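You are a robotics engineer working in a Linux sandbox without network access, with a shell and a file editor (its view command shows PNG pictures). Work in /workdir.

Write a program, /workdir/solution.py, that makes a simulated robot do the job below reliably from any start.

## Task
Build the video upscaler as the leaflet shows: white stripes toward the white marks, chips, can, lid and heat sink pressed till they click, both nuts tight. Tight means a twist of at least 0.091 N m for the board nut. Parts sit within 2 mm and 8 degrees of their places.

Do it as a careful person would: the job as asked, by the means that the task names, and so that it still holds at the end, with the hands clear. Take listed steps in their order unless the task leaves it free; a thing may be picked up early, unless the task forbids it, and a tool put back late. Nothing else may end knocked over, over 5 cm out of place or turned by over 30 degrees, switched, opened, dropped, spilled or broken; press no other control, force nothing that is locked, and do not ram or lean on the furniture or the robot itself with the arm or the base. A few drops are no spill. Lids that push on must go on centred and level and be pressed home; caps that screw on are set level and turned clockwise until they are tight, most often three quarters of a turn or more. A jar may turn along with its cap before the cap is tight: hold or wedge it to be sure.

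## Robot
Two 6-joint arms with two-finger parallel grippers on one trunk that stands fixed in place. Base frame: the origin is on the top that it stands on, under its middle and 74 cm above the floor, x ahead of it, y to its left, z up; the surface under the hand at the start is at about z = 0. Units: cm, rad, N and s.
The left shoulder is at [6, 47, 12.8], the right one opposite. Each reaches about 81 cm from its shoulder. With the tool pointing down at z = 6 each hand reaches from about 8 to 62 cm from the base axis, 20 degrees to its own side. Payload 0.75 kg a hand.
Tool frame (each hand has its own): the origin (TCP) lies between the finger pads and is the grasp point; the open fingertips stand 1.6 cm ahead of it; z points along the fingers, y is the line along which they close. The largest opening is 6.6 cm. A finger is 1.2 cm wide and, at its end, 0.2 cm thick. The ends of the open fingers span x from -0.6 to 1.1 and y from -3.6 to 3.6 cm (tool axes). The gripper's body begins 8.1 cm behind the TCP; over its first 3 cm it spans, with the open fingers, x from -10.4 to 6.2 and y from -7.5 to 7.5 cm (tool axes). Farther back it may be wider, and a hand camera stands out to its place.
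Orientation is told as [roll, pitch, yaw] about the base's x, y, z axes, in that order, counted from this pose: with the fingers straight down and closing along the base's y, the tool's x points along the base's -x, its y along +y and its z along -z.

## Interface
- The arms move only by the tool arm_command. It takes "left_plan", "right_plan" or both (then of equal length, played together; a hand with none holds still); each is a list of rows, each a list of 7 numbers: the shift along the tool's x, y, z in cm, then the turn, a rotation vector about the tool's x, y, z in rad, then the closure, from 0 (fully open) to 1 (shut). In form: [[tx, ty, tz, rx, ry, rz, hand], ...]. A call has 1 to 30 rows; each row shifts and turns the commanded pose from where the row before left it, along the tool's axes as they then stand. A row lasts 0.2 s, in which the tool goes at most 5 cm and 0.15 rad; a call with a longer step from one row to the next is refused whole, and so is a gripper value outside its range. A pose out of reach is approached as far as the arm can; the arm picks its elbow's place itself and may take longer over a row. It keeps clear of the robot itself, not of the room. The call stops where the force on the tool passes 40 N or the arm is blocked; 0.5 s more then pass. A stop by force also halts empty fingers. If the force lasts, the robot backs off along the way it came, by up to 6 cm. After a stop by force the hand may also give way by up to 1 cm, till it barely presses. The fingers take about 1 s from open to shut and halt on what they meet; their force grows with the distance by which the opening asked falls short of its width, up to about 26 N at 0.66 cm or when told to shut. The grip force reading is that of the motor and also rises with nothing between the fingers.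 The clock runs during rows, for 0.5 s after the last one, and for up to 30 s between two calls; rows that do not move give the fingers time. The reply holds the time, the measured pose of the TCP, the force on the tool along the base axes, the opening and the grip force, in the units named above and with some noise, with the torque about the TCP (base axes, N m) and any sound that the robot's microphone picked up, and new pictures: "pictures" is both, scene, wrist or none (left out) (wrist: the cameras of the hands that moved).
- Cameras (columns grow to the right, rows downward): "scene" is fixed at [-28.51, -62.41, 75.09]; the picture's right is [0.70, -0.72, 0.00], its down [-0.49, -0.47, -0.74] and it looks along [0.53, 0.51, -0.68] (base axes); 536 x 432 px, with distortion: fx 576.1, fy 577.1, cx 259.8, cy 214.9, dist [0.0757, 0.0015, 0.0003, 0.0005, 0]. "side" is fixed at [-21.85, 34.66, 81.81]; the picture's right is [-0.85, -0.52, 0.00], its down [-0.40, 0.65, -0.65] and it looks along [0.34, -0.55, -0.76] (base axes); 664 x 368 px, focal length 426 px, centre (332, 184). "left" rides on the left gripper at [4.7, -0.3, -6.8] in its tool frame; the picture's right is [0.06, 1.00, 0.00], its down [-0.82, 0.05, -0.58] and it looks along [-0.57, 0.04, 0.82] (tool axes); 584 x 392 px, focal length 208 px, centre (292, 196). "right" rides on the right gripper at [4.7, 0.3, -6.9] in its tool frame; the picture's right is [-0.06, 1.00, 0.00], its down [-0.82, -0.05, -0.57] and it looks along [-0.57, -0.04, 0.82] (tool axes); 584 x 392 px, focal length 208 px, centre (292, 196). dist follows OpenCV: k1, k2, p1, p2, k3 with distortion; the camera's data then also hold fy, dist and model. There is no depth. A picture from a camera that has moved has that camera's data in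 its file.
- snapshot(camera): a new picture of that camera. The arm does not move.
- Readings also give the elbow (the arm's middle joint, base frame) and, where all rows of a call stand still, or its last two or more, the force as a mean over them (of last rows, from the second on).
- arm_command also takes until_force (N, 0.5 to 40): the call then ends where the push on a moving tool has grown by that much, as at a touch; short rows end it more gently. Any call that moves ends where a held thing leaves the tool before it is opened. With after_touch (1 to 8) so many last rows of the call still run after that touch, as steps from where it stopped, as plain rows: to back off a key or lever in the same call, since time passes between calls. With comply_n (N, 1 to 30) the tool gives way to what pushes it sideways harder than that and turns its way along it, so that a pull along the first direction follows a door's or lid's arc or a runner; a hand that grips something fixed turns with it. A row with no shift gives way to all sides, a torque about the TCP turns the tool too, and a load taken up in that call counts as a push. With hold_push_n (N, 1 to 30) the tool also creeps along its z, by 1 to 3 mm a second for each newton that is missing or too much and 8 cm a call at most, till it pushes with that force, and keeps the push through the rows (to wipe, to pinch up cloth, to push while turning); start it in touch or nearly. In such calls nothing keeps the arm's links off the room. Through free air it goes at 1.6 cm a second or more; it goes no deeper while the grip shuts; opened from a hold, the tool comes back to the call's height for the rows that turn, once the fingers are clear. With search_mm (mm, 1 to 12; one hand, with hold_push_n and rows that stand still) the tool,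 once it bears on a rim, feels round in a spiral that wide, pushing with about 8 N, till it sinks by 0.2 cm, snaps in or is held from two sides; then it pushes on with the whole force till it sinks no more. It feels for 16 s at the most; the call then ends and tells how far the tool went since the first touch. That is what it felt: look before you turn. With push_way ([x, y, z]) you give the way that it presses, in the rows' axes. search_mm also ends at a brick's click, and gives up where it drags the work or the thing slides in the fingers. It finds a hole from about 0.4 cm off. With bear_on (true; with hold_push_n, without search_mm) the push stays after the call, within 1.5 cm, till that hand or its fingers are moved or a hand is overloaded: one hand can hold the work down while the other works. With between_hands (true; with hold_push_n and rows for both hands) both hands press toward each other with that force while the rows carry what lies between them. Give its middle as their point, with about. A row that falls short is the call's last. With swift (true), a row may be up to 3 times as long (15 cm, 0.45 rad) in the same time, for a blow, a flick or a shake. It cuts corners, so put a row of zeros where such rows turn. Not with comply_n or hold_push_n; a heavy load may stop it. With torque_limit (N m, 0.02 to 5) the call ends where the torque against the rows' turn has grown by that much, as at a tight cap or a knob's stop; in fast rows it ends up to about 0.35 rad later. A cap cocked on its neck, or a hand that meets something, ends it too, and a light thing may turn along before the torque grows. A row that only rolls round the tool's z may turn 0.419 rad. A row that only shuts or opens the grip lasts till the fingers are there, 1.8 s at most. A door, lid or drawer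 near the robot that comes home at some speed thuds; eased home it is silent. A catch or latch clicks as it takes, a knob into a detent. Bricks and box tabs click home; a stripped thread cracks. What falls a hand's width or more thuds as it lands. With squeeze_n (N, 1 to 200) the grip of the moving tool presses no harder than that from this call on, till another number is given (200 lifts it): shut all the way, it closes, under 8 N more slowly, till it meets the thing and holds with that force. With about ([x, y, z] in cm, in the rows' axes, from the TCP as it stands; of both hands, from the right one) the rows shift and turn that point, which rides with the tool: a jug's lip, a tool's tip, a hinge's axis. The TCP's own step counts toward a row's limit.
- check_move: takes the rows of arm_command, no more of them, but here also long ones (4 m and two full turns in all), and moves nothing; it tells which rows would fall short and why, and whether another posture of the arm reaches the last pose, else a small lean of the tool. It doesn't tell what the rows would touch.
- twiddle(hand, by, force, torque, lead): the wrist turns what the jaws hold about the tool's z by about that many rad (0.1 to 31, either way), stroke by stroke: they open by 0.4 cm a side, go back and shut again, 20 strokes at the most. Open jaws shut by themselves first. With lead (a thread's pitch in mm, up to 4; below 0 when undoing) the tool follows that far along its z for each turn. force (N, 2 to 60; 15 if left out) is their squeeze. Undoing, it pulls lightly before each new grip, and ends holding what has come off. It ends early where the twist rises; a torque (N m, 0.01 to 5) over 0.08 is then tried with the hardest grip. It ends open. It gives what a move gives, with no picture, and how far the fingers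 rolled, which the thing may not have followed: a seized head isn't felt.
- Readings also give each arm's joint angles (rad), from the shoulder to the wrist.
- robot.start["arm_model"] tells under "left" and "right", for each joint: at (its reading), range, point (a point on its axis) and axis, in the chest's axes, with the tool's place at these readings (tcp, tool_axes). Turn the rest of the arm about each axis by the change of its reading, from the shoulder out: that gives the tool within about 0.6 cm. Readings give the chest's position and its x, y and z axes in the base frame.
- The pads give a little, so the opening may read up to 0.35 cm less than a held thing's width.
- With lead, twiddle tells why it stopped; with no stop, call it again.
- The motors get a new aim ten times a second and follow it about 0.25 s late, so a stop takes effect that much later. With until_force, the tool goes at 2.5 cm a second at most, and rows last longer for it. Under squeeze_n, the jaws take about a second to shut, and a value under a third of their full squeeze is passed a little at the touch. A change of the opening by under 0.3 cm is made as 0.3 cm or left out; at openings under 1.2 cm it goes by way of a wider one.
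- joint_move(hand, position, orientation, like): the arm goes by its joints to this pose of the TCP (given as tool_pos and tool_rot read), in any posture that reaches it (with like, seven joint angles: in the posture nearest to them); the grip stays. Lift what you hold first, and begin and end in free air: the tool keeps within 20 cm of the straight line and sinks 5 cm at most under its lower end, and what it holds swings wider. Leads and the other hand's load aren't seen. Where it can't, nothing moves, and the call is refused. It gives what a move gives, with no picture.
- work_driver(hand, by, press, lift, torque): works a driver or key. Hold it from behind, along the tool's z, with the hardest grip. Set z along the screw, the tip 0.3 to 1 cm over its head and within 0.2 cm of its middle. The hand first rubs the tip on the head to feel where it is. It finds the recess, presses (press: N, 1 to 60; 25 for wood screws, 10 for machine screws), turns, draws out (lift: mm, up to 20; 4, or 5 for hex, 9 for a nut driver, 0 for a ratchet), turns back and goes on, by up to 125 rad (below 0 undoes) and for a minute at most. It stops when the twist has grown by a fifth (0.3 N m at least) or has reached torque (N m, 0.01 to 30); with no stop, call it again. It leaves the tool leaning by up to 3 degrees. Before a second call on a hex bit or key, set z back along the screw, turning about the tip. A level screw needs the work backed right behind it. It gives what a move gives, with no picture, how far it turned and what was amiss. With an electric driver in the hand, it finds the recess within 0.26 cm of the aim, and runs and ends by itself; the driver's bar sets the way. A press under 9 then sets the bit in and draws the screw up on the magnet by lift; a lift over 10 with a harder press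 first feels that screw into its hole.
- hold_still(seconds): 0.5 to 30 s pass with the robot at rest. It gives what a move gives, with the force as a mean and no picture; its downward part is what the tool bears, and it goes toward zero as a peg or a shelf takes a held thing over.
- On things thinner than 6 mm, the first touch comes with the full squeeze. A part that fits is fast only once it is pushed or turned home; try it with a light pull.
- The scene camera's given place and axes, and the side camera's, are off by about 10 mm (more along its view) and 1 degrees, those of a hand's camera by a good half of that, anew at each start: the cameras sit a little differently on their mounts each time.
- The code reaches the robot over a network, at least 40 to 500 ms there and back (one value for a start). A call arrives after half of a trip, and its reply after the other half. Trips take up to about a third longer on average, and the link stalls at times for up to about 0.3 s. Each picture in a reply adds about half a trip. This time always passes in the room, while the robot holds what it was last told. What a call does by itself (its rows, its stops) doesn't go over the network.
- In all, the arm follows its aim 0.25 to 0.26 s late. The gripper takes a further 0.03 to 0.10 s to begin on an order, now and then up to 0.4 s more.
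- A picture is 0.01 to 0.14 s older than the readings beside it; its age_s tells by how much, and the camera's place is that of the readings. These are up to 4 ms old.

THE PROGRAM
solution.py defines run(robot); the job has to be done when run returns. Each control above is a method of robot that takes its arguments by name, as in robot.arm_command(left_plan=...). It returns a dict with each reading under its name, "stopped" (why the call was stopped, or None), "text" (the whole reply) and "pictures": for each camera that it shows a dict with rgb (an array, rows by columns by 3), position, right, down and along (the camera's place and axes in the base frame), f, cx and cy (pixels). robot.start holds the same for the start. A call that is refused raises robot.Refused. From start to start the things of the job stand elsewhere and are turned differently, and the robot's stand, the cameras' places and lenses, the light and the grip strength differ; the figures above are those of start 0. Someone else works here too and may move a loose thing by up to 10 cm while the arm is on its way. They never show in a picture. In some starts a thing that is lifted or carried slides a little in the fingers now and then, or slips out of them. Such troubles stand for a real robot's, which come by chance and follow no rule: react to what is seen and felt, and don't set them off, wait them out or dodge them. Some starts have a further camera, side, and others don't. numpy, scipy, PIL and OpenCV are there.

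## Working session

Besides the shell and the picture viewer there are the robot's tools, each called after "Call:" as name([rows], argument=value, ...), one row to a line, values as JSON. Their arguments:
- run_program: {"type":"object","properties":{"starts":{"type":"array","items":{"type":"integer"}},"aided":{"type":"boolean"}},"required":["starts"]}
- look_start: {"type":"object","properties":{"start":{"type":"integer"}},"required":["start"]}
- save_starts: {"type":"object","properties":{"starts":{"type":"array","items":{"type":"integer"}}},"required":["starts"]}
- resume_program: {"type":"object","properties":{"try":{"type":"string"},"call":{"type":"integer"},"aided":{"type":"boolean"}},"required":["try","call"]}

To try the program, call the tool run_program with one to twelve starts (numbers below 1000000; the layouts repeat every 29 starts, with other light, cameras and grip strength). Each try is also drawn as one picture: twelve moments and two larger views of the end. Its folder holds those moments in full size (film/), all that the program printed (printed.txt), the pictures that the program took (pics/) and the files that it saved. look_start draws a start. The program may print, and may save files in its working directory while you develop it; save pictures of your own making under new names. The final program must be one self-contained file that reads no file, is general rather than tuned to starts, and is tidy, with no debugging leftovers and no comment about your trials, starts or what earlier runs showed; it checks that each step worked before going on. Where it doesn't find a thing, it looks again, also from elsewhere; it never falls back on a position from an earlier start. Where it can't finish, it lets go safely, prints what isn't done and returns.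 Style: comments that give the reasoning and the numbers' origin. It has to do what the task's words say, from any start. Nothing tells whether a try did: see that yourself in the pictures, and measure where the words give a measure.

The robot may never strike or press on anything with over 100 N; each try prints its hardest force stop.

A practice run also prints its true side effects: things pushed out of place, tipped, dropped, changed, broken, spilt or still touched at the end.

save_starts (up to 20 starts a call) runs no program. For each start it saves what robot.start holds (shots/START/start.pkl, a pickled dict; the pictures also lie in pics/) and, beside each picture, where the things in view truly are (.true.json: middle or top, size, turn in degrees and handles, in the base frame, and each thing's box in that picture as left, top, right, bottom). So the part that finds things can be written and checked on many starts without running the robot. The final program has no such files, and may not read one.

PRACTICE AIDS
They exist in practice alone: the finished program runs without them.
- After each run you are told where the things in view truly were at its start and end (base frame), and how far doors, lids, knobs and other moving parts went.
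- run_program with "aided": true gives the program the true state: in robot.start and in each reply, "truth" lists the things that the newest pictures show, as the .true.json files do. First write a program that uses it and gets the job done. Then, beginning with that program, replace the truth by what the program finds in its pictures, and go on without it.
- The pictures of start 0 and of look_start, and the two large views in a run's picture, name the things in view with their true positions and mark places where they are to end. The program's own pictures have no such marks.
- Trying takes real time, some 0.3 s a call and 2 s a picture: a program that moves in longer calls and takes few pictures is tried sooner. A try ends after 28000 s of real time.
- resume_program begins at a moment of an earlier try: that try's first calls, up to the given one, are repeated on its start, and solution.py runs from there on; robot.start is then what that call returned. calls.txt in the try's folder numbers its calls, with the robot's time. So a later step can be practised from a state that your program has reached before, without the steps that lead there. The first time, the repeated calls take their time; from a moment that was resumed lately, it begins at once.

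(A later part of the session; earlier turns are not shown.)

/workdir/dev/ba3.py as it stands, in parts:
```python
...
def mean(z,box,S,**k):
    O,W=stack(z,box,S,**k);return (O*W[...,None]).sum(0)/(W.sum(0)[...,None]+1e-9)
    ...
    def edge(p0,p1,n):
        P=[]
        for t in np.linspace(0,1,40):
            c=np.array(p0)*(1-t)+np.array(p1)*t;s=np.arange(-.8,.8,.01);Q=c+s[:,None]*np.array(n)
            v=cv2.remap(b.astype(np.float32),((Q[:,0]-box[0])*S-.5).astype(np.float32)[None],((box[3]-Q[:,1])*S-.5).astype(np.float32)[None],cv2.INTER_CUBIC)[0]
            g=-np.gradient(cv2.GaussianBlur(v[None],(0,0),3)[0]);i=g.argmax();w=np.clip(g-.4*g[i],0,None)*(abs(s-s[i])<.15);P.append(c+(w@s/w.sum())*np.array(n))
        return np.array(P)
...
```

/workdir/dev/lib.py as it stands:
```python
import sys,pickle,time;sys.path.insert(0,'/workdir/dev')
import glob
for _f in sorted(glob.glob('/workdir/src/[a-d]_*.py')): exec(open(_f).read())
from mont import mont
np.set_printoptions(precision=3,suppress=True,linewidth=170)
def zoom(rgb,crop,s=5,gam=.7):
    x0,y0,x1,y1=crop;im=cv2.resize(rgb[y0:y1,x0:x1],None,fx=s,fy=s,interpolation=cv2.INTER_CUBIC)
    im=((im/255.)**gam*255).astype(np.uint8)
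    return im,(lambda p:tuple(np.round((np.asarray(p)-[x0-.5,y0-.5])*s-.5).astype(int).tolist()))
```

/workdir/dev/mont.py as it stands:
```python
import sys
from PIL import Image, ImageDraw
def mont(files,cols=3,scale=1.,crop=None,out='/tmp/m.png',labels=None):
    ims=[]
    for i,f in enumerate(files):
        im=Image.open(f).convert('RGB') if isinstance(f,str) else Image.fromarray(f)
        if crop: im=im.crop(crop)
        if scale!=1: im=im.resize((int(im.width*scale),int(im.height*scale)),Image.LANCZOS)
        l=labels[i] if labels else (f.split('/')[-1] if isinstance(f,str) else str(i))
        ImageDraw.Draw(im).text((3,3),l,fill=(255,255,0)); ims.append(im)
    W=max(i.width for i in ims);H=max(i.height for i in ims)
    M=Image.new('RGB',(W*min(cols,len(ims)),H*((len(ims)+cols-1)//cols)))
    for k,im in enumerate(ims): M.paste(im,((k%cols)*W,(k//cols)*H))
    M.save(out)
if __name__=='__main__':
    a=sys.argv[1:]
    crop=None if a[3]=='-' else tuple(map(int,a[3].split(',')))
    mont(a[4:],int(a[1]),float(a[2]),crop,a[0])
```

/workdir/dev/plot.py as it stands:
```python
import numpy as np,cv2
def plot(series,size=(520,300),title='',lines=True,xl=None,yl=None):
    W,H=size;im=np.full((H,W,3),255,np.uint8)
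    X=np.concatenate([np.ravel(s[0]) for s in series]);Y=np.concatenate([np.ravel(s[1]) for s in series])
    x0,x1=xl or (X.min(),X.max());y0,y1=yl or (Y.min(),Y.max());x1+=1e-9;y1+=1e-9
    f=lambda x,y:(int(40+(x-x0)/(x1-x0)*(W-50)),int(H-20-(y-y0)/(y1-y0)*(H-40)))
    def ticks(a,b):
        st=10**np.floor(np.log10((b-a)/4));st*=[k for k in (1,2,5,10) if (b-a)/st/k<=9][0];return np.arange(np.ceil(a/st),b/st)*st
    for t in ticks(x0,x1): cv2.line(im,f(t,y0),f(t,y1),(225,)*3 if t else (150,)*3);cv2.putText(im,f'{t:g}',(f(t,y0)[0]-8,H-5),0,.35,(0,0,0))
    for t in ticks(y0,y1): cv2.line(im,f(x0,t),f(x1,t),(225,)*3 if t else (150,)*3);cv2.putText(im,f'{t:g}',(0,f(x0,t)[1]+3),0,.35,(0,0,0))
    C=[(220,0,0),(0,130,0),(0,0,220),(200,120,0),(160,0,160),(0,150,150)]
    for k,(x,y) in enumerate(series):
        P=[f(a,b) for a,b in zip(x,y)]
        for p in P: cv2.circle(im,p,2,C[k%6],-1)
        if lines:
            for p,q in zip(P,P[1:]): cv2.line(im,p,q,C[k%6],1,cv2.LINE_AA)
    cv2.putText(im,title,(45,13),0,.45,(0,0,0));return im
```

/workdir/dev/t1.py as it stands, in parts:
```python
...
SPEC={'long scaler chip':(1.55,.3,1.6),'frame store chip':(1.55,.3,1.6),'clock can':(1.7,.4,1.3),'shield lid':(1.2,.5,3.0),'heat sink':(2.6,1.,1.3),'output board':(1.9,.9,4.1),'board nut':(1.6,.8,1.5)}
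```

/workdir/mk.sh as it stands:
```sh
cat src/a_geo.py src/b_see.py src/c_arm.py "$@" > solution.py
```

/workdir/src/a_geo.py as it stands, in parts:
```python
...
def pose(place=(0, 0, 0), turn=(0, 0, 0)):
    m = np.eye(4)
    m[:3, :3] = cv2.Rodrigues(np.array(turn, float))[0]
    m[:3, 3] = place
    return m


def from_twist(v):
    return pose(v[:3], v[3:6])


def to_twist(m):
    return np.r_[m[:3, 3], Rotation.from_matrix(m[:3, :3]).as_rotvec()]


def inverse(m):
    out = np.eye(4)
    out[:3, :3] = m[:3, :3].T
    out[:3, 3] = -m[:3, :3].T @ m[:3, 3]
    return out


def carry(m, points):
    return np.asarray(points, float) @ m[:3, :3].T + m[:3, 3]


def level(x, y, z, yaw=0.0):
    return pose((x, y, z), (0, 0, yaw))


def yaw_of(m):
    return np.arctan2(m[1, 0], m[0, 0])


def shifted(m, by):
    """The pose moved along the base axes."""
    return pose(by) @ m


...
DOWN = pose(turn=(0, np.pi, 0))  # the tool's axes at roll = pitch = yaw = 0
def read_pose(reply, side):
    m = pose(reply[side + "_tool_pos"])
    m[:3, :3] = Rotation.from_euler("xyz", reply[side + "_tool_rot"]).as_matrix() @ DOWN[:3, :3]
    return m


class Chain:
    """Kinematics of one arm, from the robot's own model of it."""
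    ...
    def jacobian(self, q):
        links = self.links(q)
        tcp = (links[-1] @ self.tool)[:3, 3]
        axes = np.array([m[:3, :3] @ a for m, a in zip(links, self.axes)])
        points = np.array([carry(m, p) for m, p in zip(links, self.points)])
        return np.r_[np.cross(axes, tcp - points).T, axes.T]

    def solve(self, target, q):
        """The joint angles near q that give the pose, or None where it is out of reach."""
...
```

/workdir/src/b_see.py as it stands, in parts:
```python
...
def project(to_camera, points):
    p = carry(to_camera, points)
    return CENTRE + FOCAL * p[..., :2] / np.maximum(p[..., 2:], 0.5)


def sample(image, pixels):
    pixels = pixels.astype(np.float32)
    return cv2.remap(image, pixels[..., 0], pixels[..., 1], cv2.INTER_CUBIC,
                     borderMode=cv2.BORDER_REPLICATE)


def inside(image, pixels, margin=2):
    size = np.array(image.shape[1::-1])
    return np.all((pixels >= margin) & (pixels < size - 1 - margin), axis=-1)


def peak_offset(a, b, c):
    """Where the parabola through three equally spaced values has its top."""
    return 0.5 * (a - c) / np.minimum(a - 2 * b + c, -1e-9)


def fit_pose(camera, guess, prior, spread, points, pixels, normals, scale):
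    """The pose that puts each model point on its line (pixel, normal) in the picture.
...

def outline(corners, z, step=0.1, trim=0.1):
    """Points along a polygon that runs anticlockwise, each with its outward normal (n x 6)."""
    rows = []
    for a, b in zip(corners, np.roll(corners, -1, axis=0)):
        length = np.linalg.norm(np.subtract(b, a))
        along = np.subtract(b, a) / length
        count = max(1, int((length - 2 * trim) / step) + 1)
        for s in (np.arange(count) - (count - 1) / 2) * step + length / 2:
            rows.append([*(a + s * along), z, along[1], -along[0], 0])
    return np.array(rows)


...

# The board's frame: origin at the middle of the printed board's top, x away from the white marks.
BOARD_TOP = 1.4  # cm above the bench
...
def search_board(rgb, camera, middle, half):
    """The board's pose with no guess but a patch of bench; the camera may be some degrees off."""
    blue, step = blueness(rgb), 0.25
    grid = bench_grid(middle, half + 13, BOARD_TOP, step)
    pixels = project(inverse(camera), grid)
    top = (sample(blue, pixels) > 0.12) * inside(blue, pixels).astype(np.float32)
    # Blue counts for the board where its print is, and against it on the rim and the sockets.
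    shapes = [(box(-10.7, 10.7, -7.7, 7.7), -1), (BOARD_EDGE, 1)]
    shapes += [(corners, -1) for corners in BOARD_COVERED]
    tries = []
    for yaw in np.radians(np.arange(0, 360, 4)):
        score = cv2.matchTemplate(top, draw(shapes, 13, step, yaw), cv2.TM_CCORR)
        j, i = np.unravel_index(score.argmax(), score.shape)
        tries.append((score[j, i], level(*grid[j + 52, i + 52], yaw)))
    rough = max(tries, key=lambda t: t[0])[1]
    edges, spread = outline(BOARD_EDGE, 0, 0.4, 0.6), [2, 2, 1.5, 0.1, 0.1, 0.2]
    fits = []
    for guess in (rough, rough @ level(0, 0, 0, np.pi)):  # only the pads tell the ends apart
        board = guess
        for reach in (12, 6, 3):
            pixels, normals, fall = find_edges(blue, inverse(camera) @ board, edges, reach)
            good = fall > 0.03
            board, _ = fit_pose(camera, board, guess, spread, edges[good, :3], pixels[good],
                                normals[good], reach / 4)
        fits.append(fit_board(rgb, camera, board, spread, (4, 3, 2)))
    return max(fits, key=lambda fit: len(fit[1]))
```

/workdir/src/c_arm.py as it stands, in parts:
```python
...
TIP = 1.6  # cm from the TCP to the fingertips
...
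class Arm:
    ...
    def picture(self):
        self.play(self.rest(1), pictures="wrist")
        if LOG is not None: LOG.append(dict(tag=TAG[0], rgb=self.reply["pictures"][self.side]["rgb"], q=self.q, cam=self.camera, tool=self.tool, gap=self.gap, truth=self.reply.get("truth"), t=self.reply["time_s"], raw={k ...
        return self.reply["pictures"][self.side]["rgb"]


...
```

View /tmp/m.png

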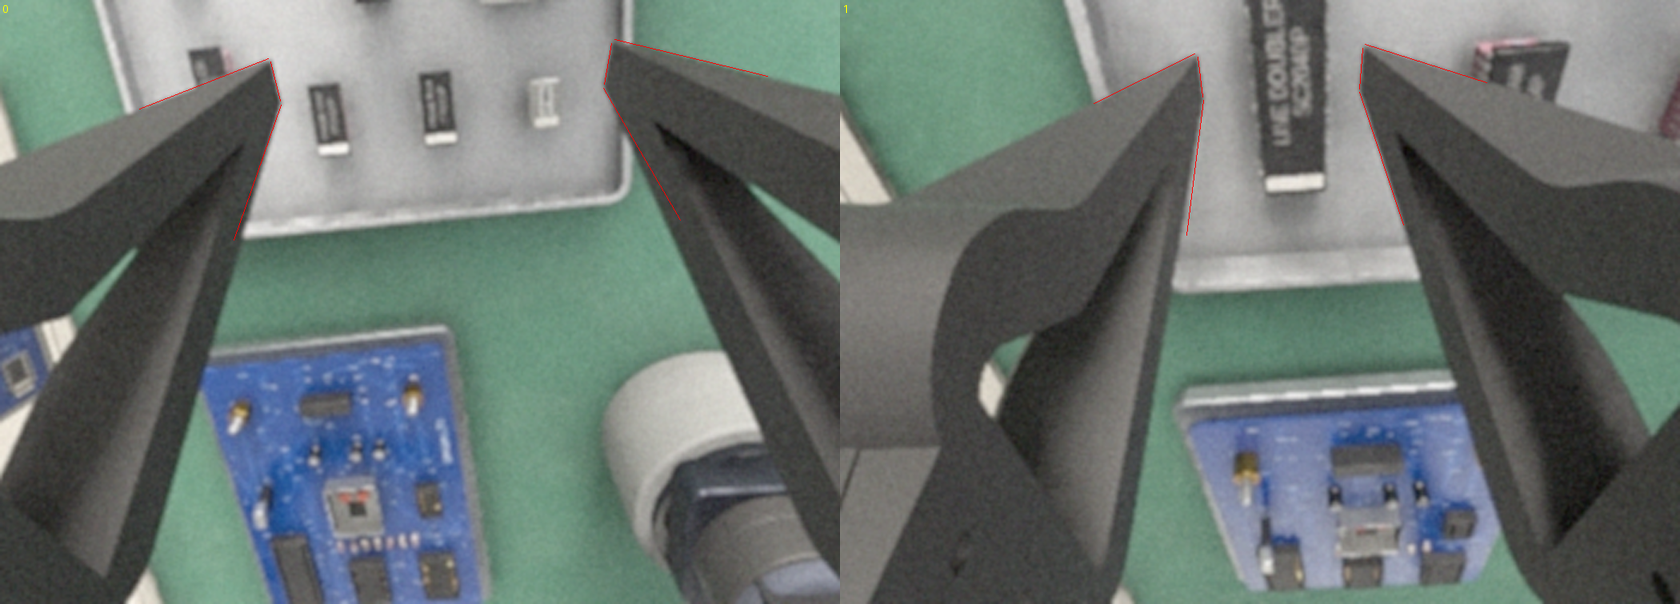

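```bash
cd /workdir; python - <<'E'
s=open('src/b_see.py').read()
a=s.index('def outline(');b=s.index('# The board\'s frame')
s=s[:a]+'''def edge(a, b, outward, step=0.1, trim=0.1):
    """Points along a straight edge, each with the edge's way and its outward side (n x 3 x 3)."""
    a, b = np.array(a, float), np.array(b, float)
    length = np.linalg.norm(b - a)
    along, count = (b - a) / length, max(1, int((length - 2 * trim) / step) + 1)
    return np.array([[(a + b) / 2 + s * along, along, outward]
                     for s in (np.arange(count) - (count - 1) / 2) * step])


def outline(corners, z=0.0, step=0.1, trim=0.1):
    """The edges of a level polygon that runs anticlockwise."""
    sides = []
    for a, b in zip(corners, np.roll(corners, -1, axis=0)):
        outward = np.array([b[1] - a[1], a[0] - b[0], 0]) / np.linalg.norm(b - a)
        sides.append(edge((*a, z), (*b, z), outward, step, trim))
    return np.concatenate(sides)


def box(x0, x1, y0, y1):
    return np.array([(x0, y0), (x1, y0), (x1, y1), (x0, y1)], float)


def ring(x, y, radius, count):
    """A polygon whose sides touch a circle."""
    angles = 2 * np.pi * (np.arange(count) + 0.5) / count
    return [x, y] + radius / np.cos(np.pi / count) * np.c_[np.cos(angles), np.sin(angles)]


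def find_edges(channel, to_camera, edges, reach, either=False):
    """For each model edge, the steepest outward fall (or change) of a channel within `reach` px.

    Returns the pixels, the edges' normals in the picture and the slopes found.
    """
    at = project(to_camera, edges[:, 0])
    along, outward = (project(to_camera, edges[:, 0] + 0.01 * edges[:, k]) - at for k in (1, 2))
    along /= np.linalg.norm(along, axis=1, keepdims=True) + 1e-12
    normal = along[:, ::-1] * [1, -1]
    normal *= np.sign(np.sum(normal * outward, axis=1, keepdims=True))
    steps = np.arange(-reach - 1, reach + 1.01, 0.5)
    line = at[:, None] + steps[:, None] * normal[:, None]
    profile = sum(sample(channel, line + k * along[:, None]) for k in (-1, 0, 1)) / 3
    fall = profile[:, :-2] - profile[:, 2:]
    fall = np.abs(fall) if either else fall
    rows, best = np.arange(len(at)), fall[:, 1:-1].argmax(axis=1) + 1
    a, b, c = (fall[rows, best + k] for k in (-1, 0, 1))
    good = (b >= a) & (b >= c) & inside(channel, at)
    shift = steps[best + 1] + 0.5 * np.clip(peak_offset(a, b, c), -1, 1)
    return at + shift[:, None] * normal, normal, b * good


'''+s[b:]
s=s.replace("edges[good, :3]","edges[good, 0]")
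open('src/b_see.py','w').write(s)
s=open('src/c_arm.py').read()
s+='''def finger_edges(gap):
    """The outline of both fingertips as the hand camera sees it, in the tool's frame."""
    sides = []
    for s in (-1, 1):
        y = s * (gap / 2 + 0.02)
        sides += [edge((-0.19, y, TIP), (-0.39, y, -2.0), (-1, 0, 0), trim=0.3),
                  edge((-0.19, y, TIP), (0.87, y, TIP), (0, -s, 1), 0.05, 0.15),
                  edge((0.87, y + s * 0.05, TIP), (1.38, y + s * 1.24, -1.0), (1, 0, 0), trim=0.3)]
    return np.concatenate(sides)


def behind_fingers(arm, shape, margin):
    """The pixels that the fingers cover: their tips' outline, drawn on to the picture's rim."""
    mask = np.zeros(shape[:2], np.uint8)
    for s in (-1, 1):
        y = s * arm.gap / 2
        far, near, out, back = project(inverse(arm.mount), [
            (-0.19, y, TIP), (0.87, y, TIP), (1.38, y + s * 1.24, -1.0), (-0.39, y, -2.0)])
        bend = near + 1.5 * (out - near)
        corners = [far, near, bend, bend + (s * 300, -10), bend + (s * 300, 300),
                   far + 6 * (back - far)]
        cv2.fillPoly(mask, [np.round(corners).astype(np.int32)], 1)
    return cv2.dilate(mask, np.ones((2 * margin + 1,) * 2, np.uint8))


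def square_fingers(arm, pictures):
    """Finds the last joint's offset, which only shows in how the fingers lie in the picture.

    The fingers are grey and the bench and board are not, so they stand out in the mean colour
    strength of some pictures. Returns the share of their outline that was found.
    """
    colour = np.mean([np.ptp(rgb, axis=2) for rgb in pictures], axis=0).astype(np.float32)
    edges, hand = finger_edges(arm.gap), np.eye(4)
    for reach in (14, 8, 4, 2):
        pixels, normals, fall = find_edges(-colour, inverse(arm.mount) @ hand, edges, reach)
        good = fall > 2
        hand, miss = fit_pose(arm.mount, hand, np.eye(4), [0.1, 0.1, 0.1, 0.001, 0.001, 0.1],
                              edges[good, 0], pixels[good], normals[good], reach / 4)
    roll = yaw_of(hand)
    arm.offsets[5] += roll
    arm.mount = level(0, 0, 0, -roll) @ arm.mount
    print('fingers',to_twist(hand))
    return np.sum(np.abs(miss) < 1) / len(edges)


'''
open('src/c_arm.py','w').write(s)
E
cat > src/d_parts.py <<'E'
# --------------------------------------------------------------------------------------- parts
def brightness(rgb):
    return np.log(rgb.astype(np.float32).mean(axis=2) + 25)


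def darkness(rgb):
    return -brightness(rgb)


def warmth(rgb):
    r, g, b = np.moveaxis(rgb.astype(np.float32), -1, 0)
    return 2 * (r - b) / (r + b + 30)


def lightness(rgb):
    return np.log(rgb.max(axis=2).astype(np.float32) + 25)


def silhouette(corners, height, eye):
    """The outline of an upright prism: the foot of each side that faces the eye, else its top."""
    top = outline(corners)
    facing = np.sum((eye - top[:, 0]) * top[:, 2], axis=1) > 0
    top[facing, 0, 2] = -height
    return top


def chip_marks(half):
    def marks(eye):
        body = outline(box(-half, half, -0.69, 0.69))
        sides = body[np.abs(body[:, 2, 1]) > 0.5]
        z = -0.35 if eye[0] > half else 0.0
        end = edge((half, -0.69, z), (half, 0.69, z), (1, 0, 0))
        stripe = outline(box(-half + 0.135, -half + 0.5, -0.62, 0.62), step=0.05)
        return [(brightness, stripe), (darkness, np.concatenate([sides, end]))]
    return marks


def can_marks(eye):
    return [(brightness, np.concatenate([outline(box(-0.92, -0.55, -0.47, 0.47), step=0.05),
                                         outline(box(-0.47, 0.83, -0.27, 0.27), step=0.05)]))]


def lid_marks(eye):
    return [(darkness, np.concatenate([outline(ring(x, y, 0.1, 8))
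                                       for x in (-1, 0, 1) for y in (-0.6, 0.6)]))]


def sink_marks(eye):
    return [(darkness, silhouette(box(-1.18, 1.18, -0.67, 0.67), 2.2, eye))]


def output_marks(eye):
    return [(lightness, np.concatenate([outline(box(-0.55, 0.55, y - 0.45, y + 0.45))
                                        for y in (-1.38, 0, 1.38)]))]


def nut_marks(eye):
    return [(warmth, silhouette(ring(0, 0, 0.75, 36), 1.2, eye))]


MARKS={'long scaler chip':chip_marks(2.575),'frame store chip':chip_marks(1.575),'clock can':can_marks,'shield lid':lid_marks,'heat sink':sink_marks,'output board':output_marks,'board nut':nut_marks}
FLAT = [0.5, 0.5, 0.001, 0.0001, 0.0001, 0.2]


def fit_part(marks, rgb, camera, hidden, guess, spread=FLAT, reaches=(6, 4, 2.5, 1.5), dbg=None):
    """A part's pose from its edges, and the share of those in view that lie on the picture's."""
    place = guess
    groups = [(channel(rgb), edges) for channel, edges in marks((inverse(guess) @ camera)[:3, 3])]
    for reach in reaches:
        view, lines, total = inverse(camera) @ place, [], 0
        for channel, edges in groups:
            pixels, normals, fall = find_edges(channel, view, edges, reach)
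            clear = sample(hidden, project(view, edges[:, 0])[None])[0] == 0
            good = clear & (fall > 0.03)
            lines.append((edges[good, 0], pixels[good], normals[good]))
            total += clear.sum()
        place, miss = fit_pose(camera, place, guess, spread, *map(np.concatenate, zip(*lines)),
                               reach / 4)
    if dbg is not None: dbg.extend(map(np.concatenate, zip(*lines)))
    return place, np.sum(np.abs(miss) < 0.7) / max(total, 10)


E
cat > /tmp/a.py <<'E'
exec(open('dev/lib.py').read())
LOG,B,W,off,mount=pickle.load(open('runs/012_start3/log.pkl','rb'))
exec(open('dev/t1.py').read())
class A: pass
arm=A();arm.mount=mount;arm.gap=6.6;arm.offsets=off.copy()
print(square_fingers(arm,[l['rgb'] for l in LOG[:7]]),arm.offsets)
O=[]
for k in range(9,58):
    if (k-9)%7>3: continue
    l=LOG[k];name=l['tag'];arm.gap=l['gap']
    t=min([u for u in l['truth'] if u['name']==name],key=lambda u:np.linalg.norm(carry(W,u['centre'])-l['tool'][:3,3]))
    G=W@level(*t['centre'][:2],SPEC[name][0],np.radians(t['yaw']));d=[]
    hid=behind_fingers(arm,l['rgb'].shape,2)
    P,q=fit_part(MARKS[name],l['rgb'],l['cam'],hid,G,dbg=d)
    print(k,name,to_twist(inverse(G)@P)[[0,1,5]],P[:2,3],round(yaw_of(P),3),round(q,2))
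    if (k-9)%7 in(1,3):
        im,f=zoom(l['rgb'],(235,105,355,245),3)
        for p in project(inverse(l['cam'])@P,d[0]): cv2.circle(im,f(p),1,(255,0,0),-1)
        for p in d[1]: cv2.circle(im,f(p),1,(0,255,255),-1)
        O.append(im)
mont(O,5,.9)
E
python /tmp/a.py
```

```text
fingers [-0.016  0.035  0.038  0.     0.     0.039]
0.7253521126760564 [ 0.     0.003 -0.001  0.003  0.018  0.064]
9 long scaler chip [ 0.042 -0.223 -0.002] [ 21.177 -20.132] -1.548 0.71
10 long scaler chip [ 0.064 -0.216 -0.005] [ 21.185 -20.154] -1.55 0.73
11 long scaler chip [ 0.072 -0.212 -0.009] [ 21.189 -20.162] -1.555 0.72
12 long scaler chip [ 0.099 -0.135 -0.007] [ 21.363 -20.181] -1.588 0.62
16 frame store chip [ 0.07  -0.208 -0.01 ] [ 16.088 -19.694] -1.573 0.66
17 frame store chip [ 0.094 -0.218 -0.004] [ 16.079 -19.718] -1.567 0.58
18 frame store chip [ 0.086 -0.216 -0.018] [ 16.081 -19.71 ] -1.582 0.68
19 frame store chip [ 0.085 -0.18   0.007] [ 16.314 -19.704] -1.574 0.64
23 clock can [ 0.007 -0.16  -0.011] [  7.233 -19.394] -1.592 0.84
24 clock can [-0.111  0.037  0.305] [  7.432 -19.278] -1.276 0.32
25 clock can [-0.007 -0.173  0.01 ] [  7.221 -19.38 ] -1.571 0.82
26 clock can [-0.044 -0.163 -0.002] [  7.433 -19.336] -1.618 0.79
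30 shield lid [ 0.046 -0.253 -0.005] [  8.085 -25.425] -1.586 0.94
31 shield lid [ 0.022 -0.26   0.004] [  8.078 -25.401] -1.576 0.67
32 shield lid [ 0.044 -0.241 -0.026] [  8.097 -25.423] -1.607 0.52
33 shield lid [-0.07  -0.219 -0.022] [  8.322 -25.405] -1.62 0.5
37 heat sink [ 0.132 -0.091 -0.145] [ 16.558 -26.853] -1.708 0.34
38 heat sink [ 0.077 -0.244 -0.007] [ 16.405 -26.799] -1.57 0.51
39 heat sink [ 0.079 -0.243 -0.011] [ 16.407 -26.801] -1.575 0.53
40 heat sink [0.001 0.033 0.047] [ 16.883 -26.82 ] -1.551 0.49
44 output board [ 0.173 -0.232 -0.017] [ 11.853 -32.025] -1.597 0.5
45 output board [ 0.161 -0.24  -0.018] [ 11.845 -32.012] -1.599 0.5
46 output board [ 0.151 -0.27  -0.014] [ 11.816 -32.003] -1.595 0.5
47 output board [ 0.185 -0.248 -0.005] [ 12.134 -32.03 ] -1.603 0.51
51 board nut [ 0.101 -0.196  0.013] [ 21.06  -27.885] -1.568 0.83
52 board nut [ 0.08  -0.223  0.01 ] [ 21.033 -27.863] -1.571 0.56
53 board nut [ 0.069 -0.23   0.013] [ 21.027 -27.853] -1.568 0.5
54 board nut [ 0.056 -0.287 -0.394] [ 21.167 -27.827] -2.009 0.48
```

View /tmp/m.png

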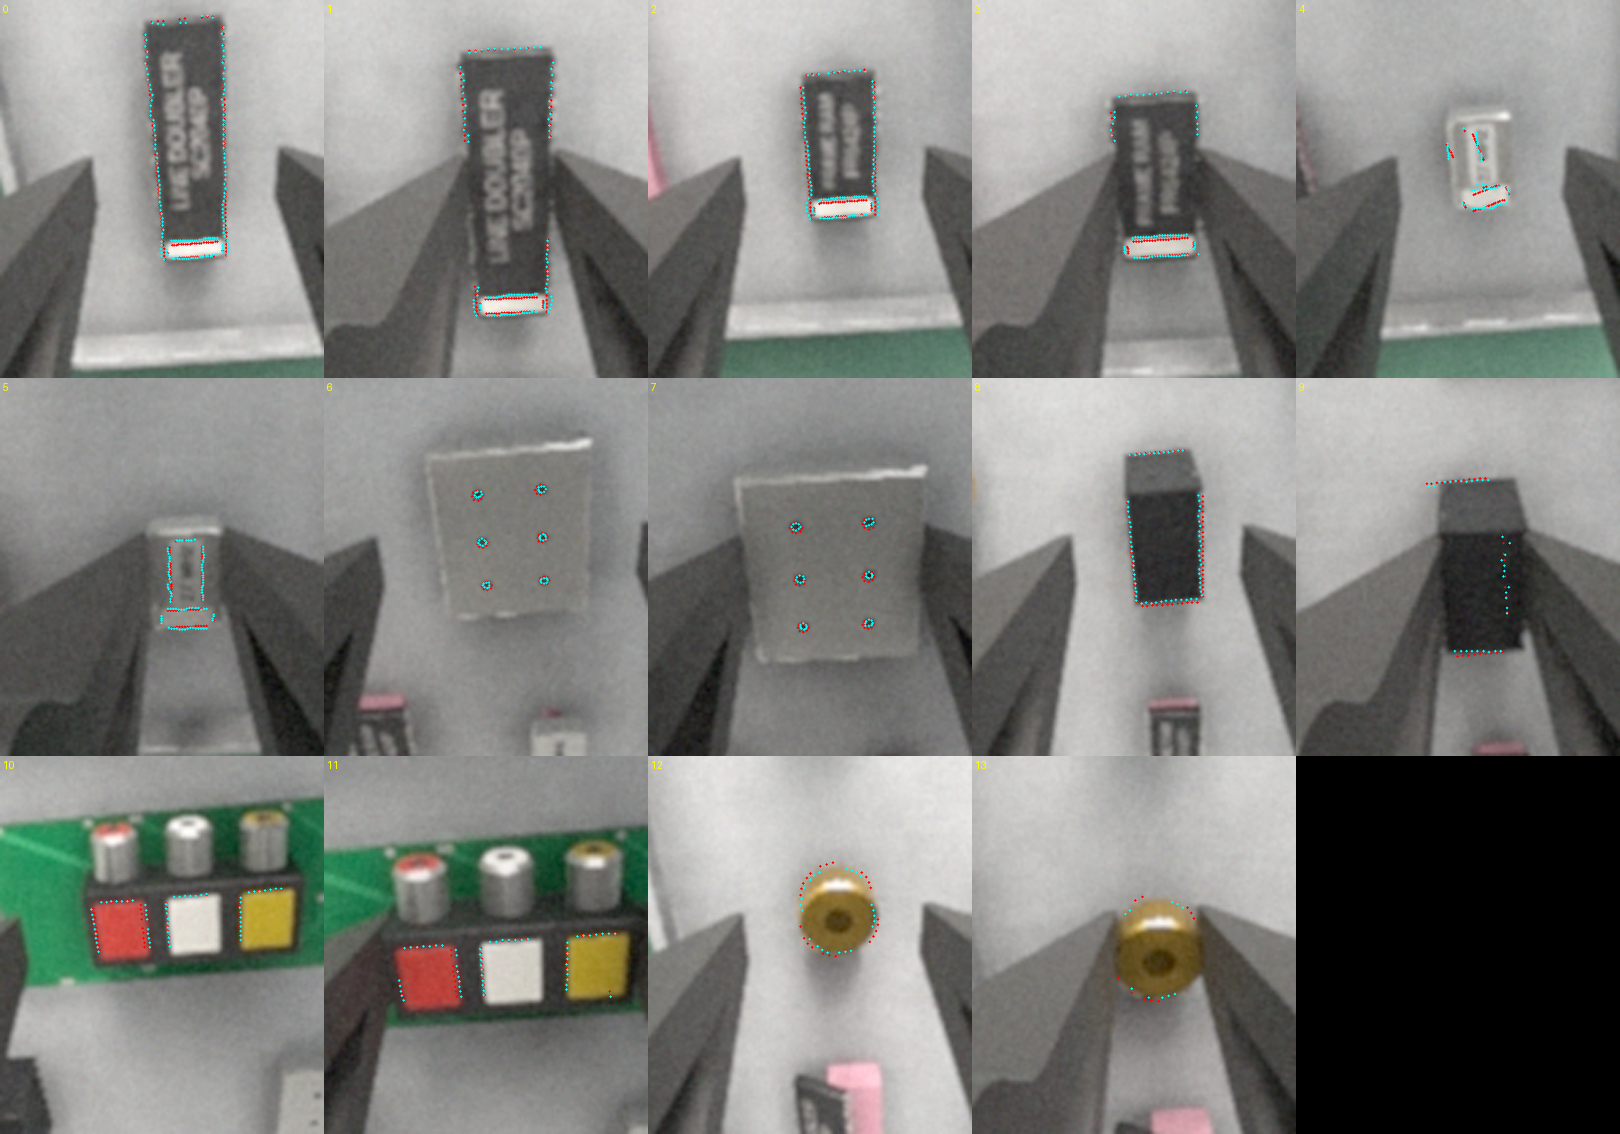

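```bash
cd /workdir; cat > src/d_parts.py <<'E'
# --------------------------------------------------------------------------------------- parts
# A part's frame has its origin at the middle of its top, x away from the stripe, z up. Its look
# is a list of regions of one shade each; a region is one or more convex bodies.


def prism(corners, top=0.0, foot=None):
    return np.array([(x, y, z) for z in {top, top if foot is None else foot} for x, y in corners])


def grey(rgb):
    return rgb.astype(np.float32).mean(axis=2, keepdims=True)


def colour(rgb):
    return rgb.astype(np.float32)


def warmth(rgb):
    r, _, b = np.split(rgb.astype(np.float32), 3, axis=2)
    return 200 * (r - b) / (r + b + 30)


def chip_look(half, text):
    top = box(-half, half, -0.69, 0.69)
    return [[prism(top, 0, -0.35)], [prism(top)], [prism(box(*line)) for line in text],
            [prism(box(-half + 0.135, -half + 0.5, -0.62, 0.62))]]


CAN_TOP, LID_TOP, SINK_TOP = box(-1, 1, -0.63, 0.63), box(-1.8, 1.8, -1.5, 1.5), box(-1.18, 1.18, -0.67, 0.67)
BLOCK_TOP = box(-0.8, 0.8, -2.05, 2.05)
LOOKS = {
 'long scaler chip': (grey, chip_look(2.575, [(-1.45, 1.85, 0.08, 0.44), (-0.85, 1.25, -0.44, -0.08)])),
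 'frame store chip': (grey, chip_look(1.575, [(-0.85, 1.25, 0.06, 0.33), (-0.6, 1.0, -0.33, -0.06)])),
 'clock can': (grey, [[prism(CAN_TOP, 0, -0.45)], [prism(CAN_TOP)], [prism(box(-0.47, 0.83, -0.27, 0.27))],
                      [prism(box(-0.37, 0.73, -0.12, 0.12))], [prism(box(-0.92, -0.55, -0.47, 0.47))]]),
 'shield lid': (grey, [[prism(LID_TOP, 0, -0.8)], [prism(LID_TOP)],
                       [prism(ring(x, y, 0.1, 8)) for x in (-1, 0, 1) for y in (-0.6, 0.6)]]),
 'heat sink': (grey, [[prism(SINK_TOP, 0, -2.2)], [prism(SINK_TOP)]]),
 'output board': (colour, [[prism(BLOCK_TOP, 0, -1.34)]] + [[prism(box(-0.55, 0.55, y - 0.45, y + 0.45))] for y in (-1.38, 0, 1.38)]),
 'board nut': (warmth, [[prism(ring(0, 0, 0.75, 24), 0, -1.2)], [prism(ring(0, 0, 0.7, 24))]]),
}
FLAT = [0.5, 0.5, 0, 0, 0, 0.2]


def depth_in(body, to_camera, pixels):
    """How far each pixel lies inside the outline of a convex body, in px."""
    corners = project(to_camera, body)
    corners = corners[cv2.convexHull(corners.astype(np.float32), returnPoints=False)[:, 0]]
    along = np.roll(corners, -1, axis=0) - corners
    inward = along[:, ::-1] * [-1, 1] / (np.linalg.norm(along, axis=1, keepdims=True) + 1e-9)
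    return (pixels @ inward.T - np.sum(corners * inward, axis=1)).min(axis=1)


def shades(look, to_camera, pixels, blur):
    """A column for each region's share of each pixel, and three for a sloping background."""
    regions = [sum(1 / (1 + np.exp(np.clip(-1.7 * depth_in(body, to_camera, pixels) / blur, -30, 30)))
                   for body in region) for region in look]
    return np.c_[np.transpose(regions), np.ones(len(pixels)), (pixels - pixels.mean(axis=0)) / 50]


def fit_look(look, views, guess, spread=FLAT, blurs=(2.5, 1.6, 1.0, 1.0), rim=3.0, dbg=None):
    """The pose at which a part's regions, each of whatever shade suits it, explain the pictures.

    A view is (image, camera, mask of hidden pixels); `spread` says how far each part of the
    twist may go. Returns the pose and the share of the pictures' variation that it explains.
    """
    free, spread = np.flatnonzero(spread), np.array(spread, float)
    v = np.zeros(6)
    for blur in blurs:
        patches = []
        for image, camera, hidden in views:
            view = inverse(camera) @ guess @ from_twist(v)
            corners = project(view, look[0][0])
            low = np.maximum(corners.min(axis=0) - 10, 0).astype(int)
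            high = np.minimum(corners.max(axis=0) + 10, image.shape[1::-1]).astype(int)
            pixels = np.mgrid[low[0]:high[0], low[1]:high[1]].reshape(2, -1).T
            keep = depth_in(look[0][0], view, pixels) > -rim * (blur if rim > 0 else 1)
            pixels = pixels[keep & (hidden[pixels[:, 1], pixels[:, 0]] == 0)]
            if len(pixels) > 50:
                soft = cv2.GaussianBlur(image, (0, 0), np.sqrt(blur ** 2 - 0.75))
                values = soft[pixels[:, 1], pixels[:, 0]].reshape(len(pixels), -1)
                patches.append([inverse(camera) @ guess, pixels, values, np.ones((len(pixels), 1))])
        if not patches:
            return guess, 0.0
        for _ in range(3):
            normal, right, explained = np.diag(1 / spread[free] ** 2), -v[free] / spread[free] ** 2, []
            for patch in patches:
                view, pixels, values, weight = patch
                columns = shades(look, view @ from_twist(v), pixels, blur)
                solver = np.linalg.pinv(columns * weight, 1e-4)
                tones = solver @ (values * weight)
                miss = values - columns @ tones
                noise = 1.5 * np.median(np.abs(miss)) + 0.5
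                jac = []
                for d in np.eye(6)[free] * 1e-3:
                    change = (shades(look, view @ from_twist(v + d), pixels, blur) - columns) @ tones * weight
                    jac.append((change - (columns * weight) @ (solver @ change)).ravel() / 1e-3)
                jac = np.array(jac) / (4 * noise)  # neighbouring pixels are far from independent
                normal, right = normal + jac @ jac.T, right + jac @ (miss * weight).ravel() / (4 * noise)
                patch[3] = 1 / np.sqrt(1 + np.mean(miss ** 2, axis=1, keepdims=True) / (2.5 * noise) ** 2)
                explained.append(1 - np.mean(miss ** 2) / np.mean(values.var(axis=0) + 1))
            v[free] += np.linalg.solve(normal, right)
    if dbg is not None: dbg.extend([pixels, values, columns @ tones, tones, np.sqrt(np.diag(np.linalg.inv(normal)))])
    return guess @ from_twist(v), np.mean(explained)


E
cat > /tmp/a.py <<'E'
exec(open('dev/lib.py').read())
LOG,B,W,off,mount=pickle.load(open('runs/012_start3/log.pkl','rb'))
exec(open('dev/t1.py').read())
class A: pass
arm=A();arm.mount=mount;arm.gap=6.6;arm.offsets=off.copy()
square_fingers(arm,[l['rgb'] for l in LOG[:7]])
O=[]
for k in range(9,58):
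    if (k-9)%7>3: continue
    l=LOG[k];name=l['tag'];arm.gap=l['gap']
    t=min([u for u in l['truth'] if u['name']==name],key=lambda u:np.linalg.norm(carry(W,u['centre'])-l['tool'][:3,3]))
    G=W@level(*t['centre'][:2],SPEC[name][0],np.radians(t['yaw']));d=[]
    hid=behind_fingers(arm,l['rgb'].shape,2);ch,look=LOOKS[name];t0=time.time()
    P,q=fit_look(look,[(ch(l['rgb']),l['cam'],hid)],G,dbg=d)
    print(k,name,to_twist(inverse(G)@P)[[0,1,5]],P[:2,3],round(yaw_of(P),3),round(q,2),d[4],d[3][:-2,0].round(0),round(time.time()-t0,2))
    if (k-9)%7 in(1,3):
        im=l['rgb'].copy();im2=im.copy();px=d[0];im[px[:,1],px[:,0]]=np.clip(d[1],0,255);im2[px[:,1],px[:,0]]=np.clip(d[2],0,255)
        O+=[zoom(i,(255,110,335,235),2)[0] for i in (im,im2)]
mont(O,10,1)
E
python /tmp/a.py
```

```text
fingers [-0.016  0.035  0.038  0.     0.     0.039]
9 long scaler chip [ 0.093 -0.216 -0.008] [ 21.185 -20.183] -1.553 0.87 [0.006 0.005 0.003] [-24. -61.  58. 203. 132.] 0.08
10 long scaler chip [ 0.109 -0.206 -0.009] [ 21.196 -20.198] -1.554 0.86 [0.006 0.004 0.003] [-16. -71.  57. 214. 136.] 0.08
11 long scaler chip [ 0.084 -0.203 -0.009] [ 21.198 -20.173] -1.555 0.86 [0.005 0.004 0.002] [-25. -55.  49. 198. 122.] 0.1
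12 long scaler chip [ 0.113 -0.146 -0.003] [ 21.352 -20.195] -1.584 0.87 [0.005 0.004 0.002] [-31. -61.  43. 202. 135.] 0.09
16 frame store chip [ 0.108 -0.2   -0.012] [ 16.096 -19.732] -1.575 0.93 [0.005 0.005 0.005] [-21. -70.  60. 217. 140.] 0.06
17 frame store chip [ 0.126 -0.216 -0.005] [ 16.08 -19.75] -1.569 0.92 [0.005 0.005 0.005] [-46. -46.  55. 201. 137.] 0.06
18 frame store chip [ 0.118 -0.205 -0.015] [ 16.091 -19.741] -1.578 0.9 [0.004 0.004 0.004] [-37. -47.  47. 188. 125.] 0.07
19 frame store chip [ 0.11  -0.164 -0.004] [ 16.33  -19.729] -1.585 0.92 [0.005 0.005 0.005] [-40. -45.  42. 180. 122.] 0.07
23 clock can [-0.022 -0.158 -0.01 ] [  7.236 -19.365] -1.591 0.88 [0.009 0.007 0.011] [ 57. -54.  75. -47.  98. 111.] 0.05
24 clock can [-0.071 -0.164 -0.011] [  7.23  -19.317] -1.592 0.79 [0.009 0.008 0.012] [ 54. -52.  62. -49.  80. 118.] 0.05
25 clock can [-0.046 -0.162 -0.033] [  7.232 -19.341] -1.613 0.75 [0.008 0.008 0.011] [ 60. -48.  41. -38.  56.  89.] 0.06
26 clock can [-0.104 -0.158 -0.025] [  7.441 -19.276] -1.641 0.81 [0.009 0.01  0.016] [ 47. -67.  30. -32.  50.  91.] 0.04
30 shield lid [-0.08 -0.27 -0.  ] [  8.07 -25.3 ] -1.581 0.58 [0.006 0.02  0.006] [ 43. -51. -18. 109.] 0.14
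31 shield lid [-0.11  -0.241 -0.01 ] [  8.099 -25.269] -1.591 0.48 [0.007 0.022 0.007] [ 30. -35. -11.  98.] 0.17
32 shield lid [-0.059 -0.241 -0.017] [  8.098 -25.32 ] -1.598 0.49 [0.005 0.013 0.005] [ 48. -40. -22.  77.] 0.2
33 shield lid [-0.146 -0.249 -0.029] [  8.294 -25.328] -1.627 0.55 [0.005 0.018 0.006] [ 41. -42. -17.  81.] 0.19
37 heat sink [ 0.086 -0.277 -0.012] [ 16.372 -26.808] -1.575 0.96 [0.005 0.004 0.004] [-58. -67. 155.] 0.04
38 heat sink [ 0.094 -0.219 -0.007] [ 16.43  -26.816] -1.57 0.96 [0.004 0.002 0.002] [-82. -39. 146.] 0.04
39 heat sink [ 0.088 -0.23  -0.004] [ 16.419 -26.81 ] -1.567 0.95 [0.003 0.002 0.002] [-87. -35. 148.] 0.04
40 heat sink [ 0.006 -0.307  0.006] [ 16.542 -26.816] -1.593 0.96 [0.004 0.011 0.009] [-70. -31. 120.] 0.04
44 output board [ 0.103 -0.294 -0.011] [ 11.792 -31.955] -1.591 0.89 [0.004 0.003 0.003] [ 18. 144. 168. 142.  31.] 0.09
45 output board [ 0.096 -0.294 -0.013] [ 11.792 -31.947] -1.594 0.89 [0.003 0.003 0.003] [ 18. 131. 176. 146.  30.] 0.09
46 output board [ 0.099 -0.319 -0.014] [ 11.767 -31.95 ] -1.594 0.91 [0.003 0.002 0.002] [ 13. 127. 181. 148.  33.] 0.11
47 output board [ 0.132 -0.287 -0.003] [ 12.097 -31.976] -1.601 0.92 [0.003 0.002 0.003] [  1. 108. 166. 121.  39.] 0.1
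51 board nut [ 0.11  -0.178  0.004] [ 21.078 -27.893] -1.577 0.91 [0.01  0.009 0.089] [30. 58.  3.] 0.03
52 board nut [ 0.133 -0.196  0.053] [ 21.06  -27.916] -1.528 0.88 [0.011 0.009 0.094] [42. 52.  1.] 0.03
53 board nut [ 0.098 -0.214  0.064] [ 21.041 -27.881] -1.517 0.86 [0.011 0.008 0.088] [52. 43.  1.] 0.04
54 board nut [ 0.072 -0.246 -0.01 ] [ 21.208 -27.845] -1.625 0.8 [0.014 0.022 0.129] [57. 41. -3.] 0.03
```

View /tmp/m.png

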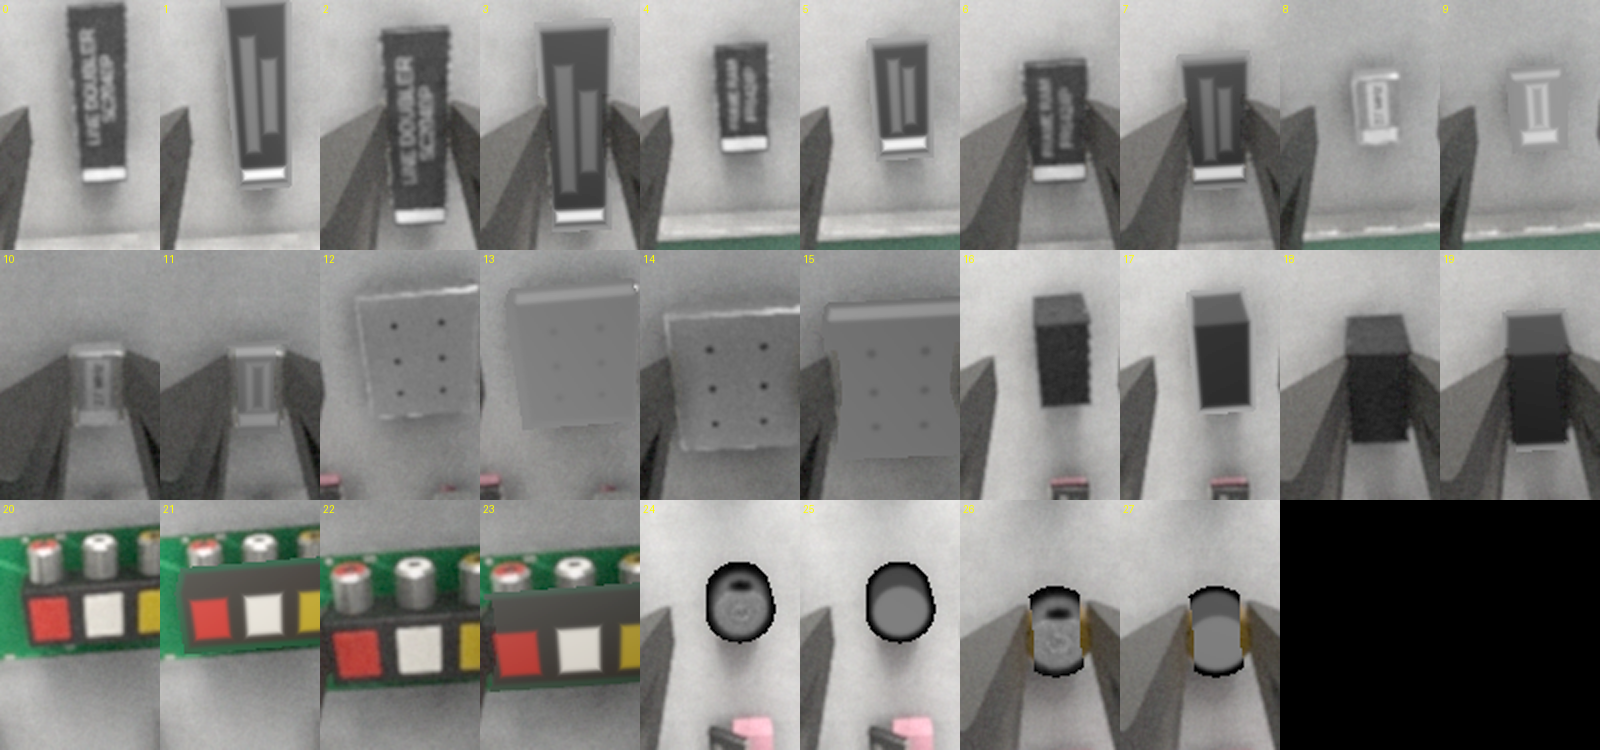

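```bash
cd /workdir; cat > /tmp/a.py <<'E'
import sys;sys.path.insert(0,'dev')
from plot import *;from mont import mont;import pickle
O=[]
for j in (0,1,2,4):
    S=[]
    for f in ('009_start3','009_start0'):
        out=pickle.load(open(f'runs/{f}/log.pkl','rb'))[0][56:]
        g,q0,a0,q1,a1=[np.array([o[k][j] for o in out])*1000 for k in range(1,6)]
        S.append((a1-q0,q1-q0))
    O+=[plot(S,(400,260),title=f'j{j+1} moved vs aim-q0',lines=False)]
mont(O,4,labels=['']*6)
E
python /tmp/a.py
```

```text
(no output)
```

View /tmp/m.png

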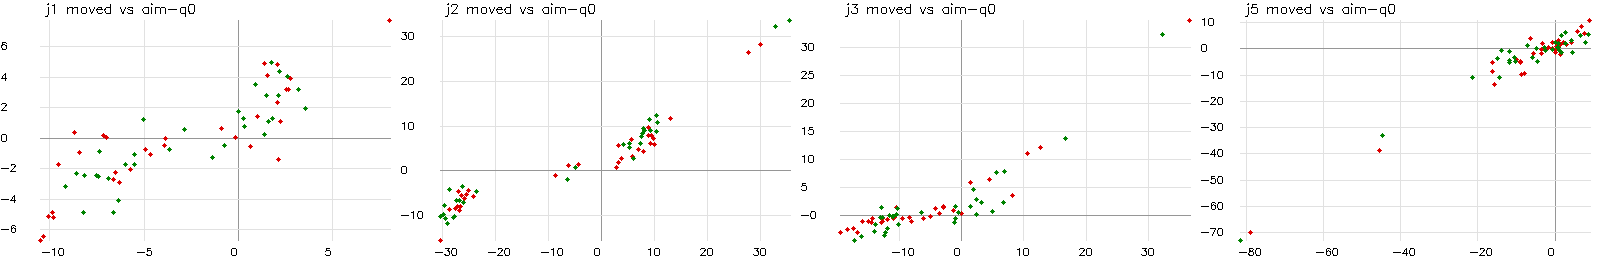

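```bash
cd /workdir; cat > /tmp/a.py <<'E'
exec(open('dev/lib.py').read())
L=pickle.load(open('runs/007_start31/log.pkl','rb'));C=Chain(pickle.load(open('shots/31/start.pkl','rb')),'right')
P=[r for t,r in L if t=='push']
A=read_pose(P[0],'right');A=pose(A[:3,3])@level(0,0,0,np.pi/2)@DOWN
for i,r in enumerate(P):
    q=C.solve(read_pose(r,'right'),np.array(r['right_joint angles'])[Chain.JOINTS]);a=C.solve(shifted(A,(0,0,-.2*i)),q)
    tau=C.jacobian(q).T@np.r_[np.array(r['right_ft_force'])/100,r['right_moment']]
    print(i,r['right_tool_pos'],r['right_ft_force'],((q-a)*1000).round(0),tau.round(2),r['stopped'])
    if r['stopped']: break
E
python /tmp/a.py
```

```text
0 [18.64, 0.29, 4.92] [1.0, 0.5, 1.1] [  5.   1.  -2. -14.   3.   8.] [-0.37 -0.49 -0.42 -0.15 -0.04 -0.04] None
1 [18.65, 0.3, 4.66] [-0.2, -0.1, 1.0] [  5.   4.  -4. -13.   5.   7.] [ 0.12 -0.35 -0.11 -0.04  0.16 -0.04] None
2 [18.64, 0.31, 4.51] [0.8, 0.9, 2.8] [  5.   2.  -3. -13.   3.   8.] [-0.25 -1.33 -0.99 -0.11 -0.09 -0.01] None
3 [18.64, 0.35, 4.26] [-0.1, 0.3, 2.8] [  5.   4.  -5. -13.   3.   8.] [ 0.12 -1.28 -0.75  0.05  0.06 -0.03] None
4 [18.63, 0.29, 4.04] [0.0, 0.4, 1.2] [  5.   2.  -1. -14.   0.   9.] [ 0.09 -0.52 -0.36 -0.01  0.02 -0.04] None
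5 [18.64, 0.27, 3.88] [-0.7, 0.1, 2.2] [  5.   1.  -1. -13.   1.   8.] [ 0.35 -0.95 -0.47  0.11  0.14 -0.01] None
6 [18.63, 0.3, 3.8] [-0.3, -1.1, 7.8] [  5.   1.  -4. -13.   5.   9.] [ 0.   -3.5  -1.6  -0.06  0.45 -0.  ] None
7 [18.63, 0.3, 3.8] [0.2, -1.5, 12.0] [  5.  -2.  -6. -13.  10.   9.] [-0.27 -5.44 -2.6  -0.16  0.59 -0.01] None
8 [18.63, 0.3, 3.8] [-2.0, -3.0, 15.2] [  5.  -6.  -7. -14.  14.   7.] [ 0.53 -6.8  -2.84  0.17  1.02  0.04] None
9 [18.63, 0.3, 3.8] [-1.3, -4.4, 16.9] [  5. -10.  -8. -13.  16.   7.] [ 0.04 -7.45 -2.87 -0.03  1.32  0.02] None
10 [18.63, 0.3, 3.8] [-1.7, -5.9, 19.1] [  5. -14.  -7. -14.  18.   7.] [ 0.02 -8.41 -3.02 -0.05  1.6   0.04] None
11 [18.63, 0.29, 3.8] [-2.2, -8.1, 20.1] [  6. -18.  -7. -14.  19.   8.] [-0.06 -8.65 -2.56 -0.01  2.09  0.07] None
12 [18.63, 0.29, 3.8] [-1.3, -8.7, 23.1] [  5. -22.  -8. -14.  23.   7.] [ -0.5  -10.04  -3.24  -0.25   2.2    0.01] None
13 [18.63, 0.29, 3.8] [-1.9, -10.8, 26.8] [  5. -26.  -8. -13.  25.   7.] [ -0.49 -11.61  -3.56  -0.24   2.66   0.02] None
14 [18.63, 0.29, 3.8] [-2.8, -12.7, 29.7] [  5. -30.  -8. -13.  27.   7.] [ -0.3  -12.79  -3.67  -0.22   3.11   0.01] None
15 [18.63, 0.28, 3.8] [-4.2, -14.3, 32.6] [  5. -33.  -9. -13.  32.   7.] [  0.1  -13.96  -3.81  -0.02   3.56   0.07] None
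16 [18.63, 0.28, 3.8] [-4.9, -16.3, 35.2] [  6. -38.  -9. -14.  34.   8.] [  0.22 -15.01  -3.85  -0.     4.     0.03] None
17 [18.87, 0.3, 3.79] [-0.4, -0.1, -0.5] [  1. -40. -12. -14.  36.   6.] [ 0.22  0.19  0.13 -0.03 -0.04 -0.04] stopped in row 1 (right hand): the force on the tool passed its limit at 45 N (the readings are from after the stop); the commanded pose is now the measured one
```

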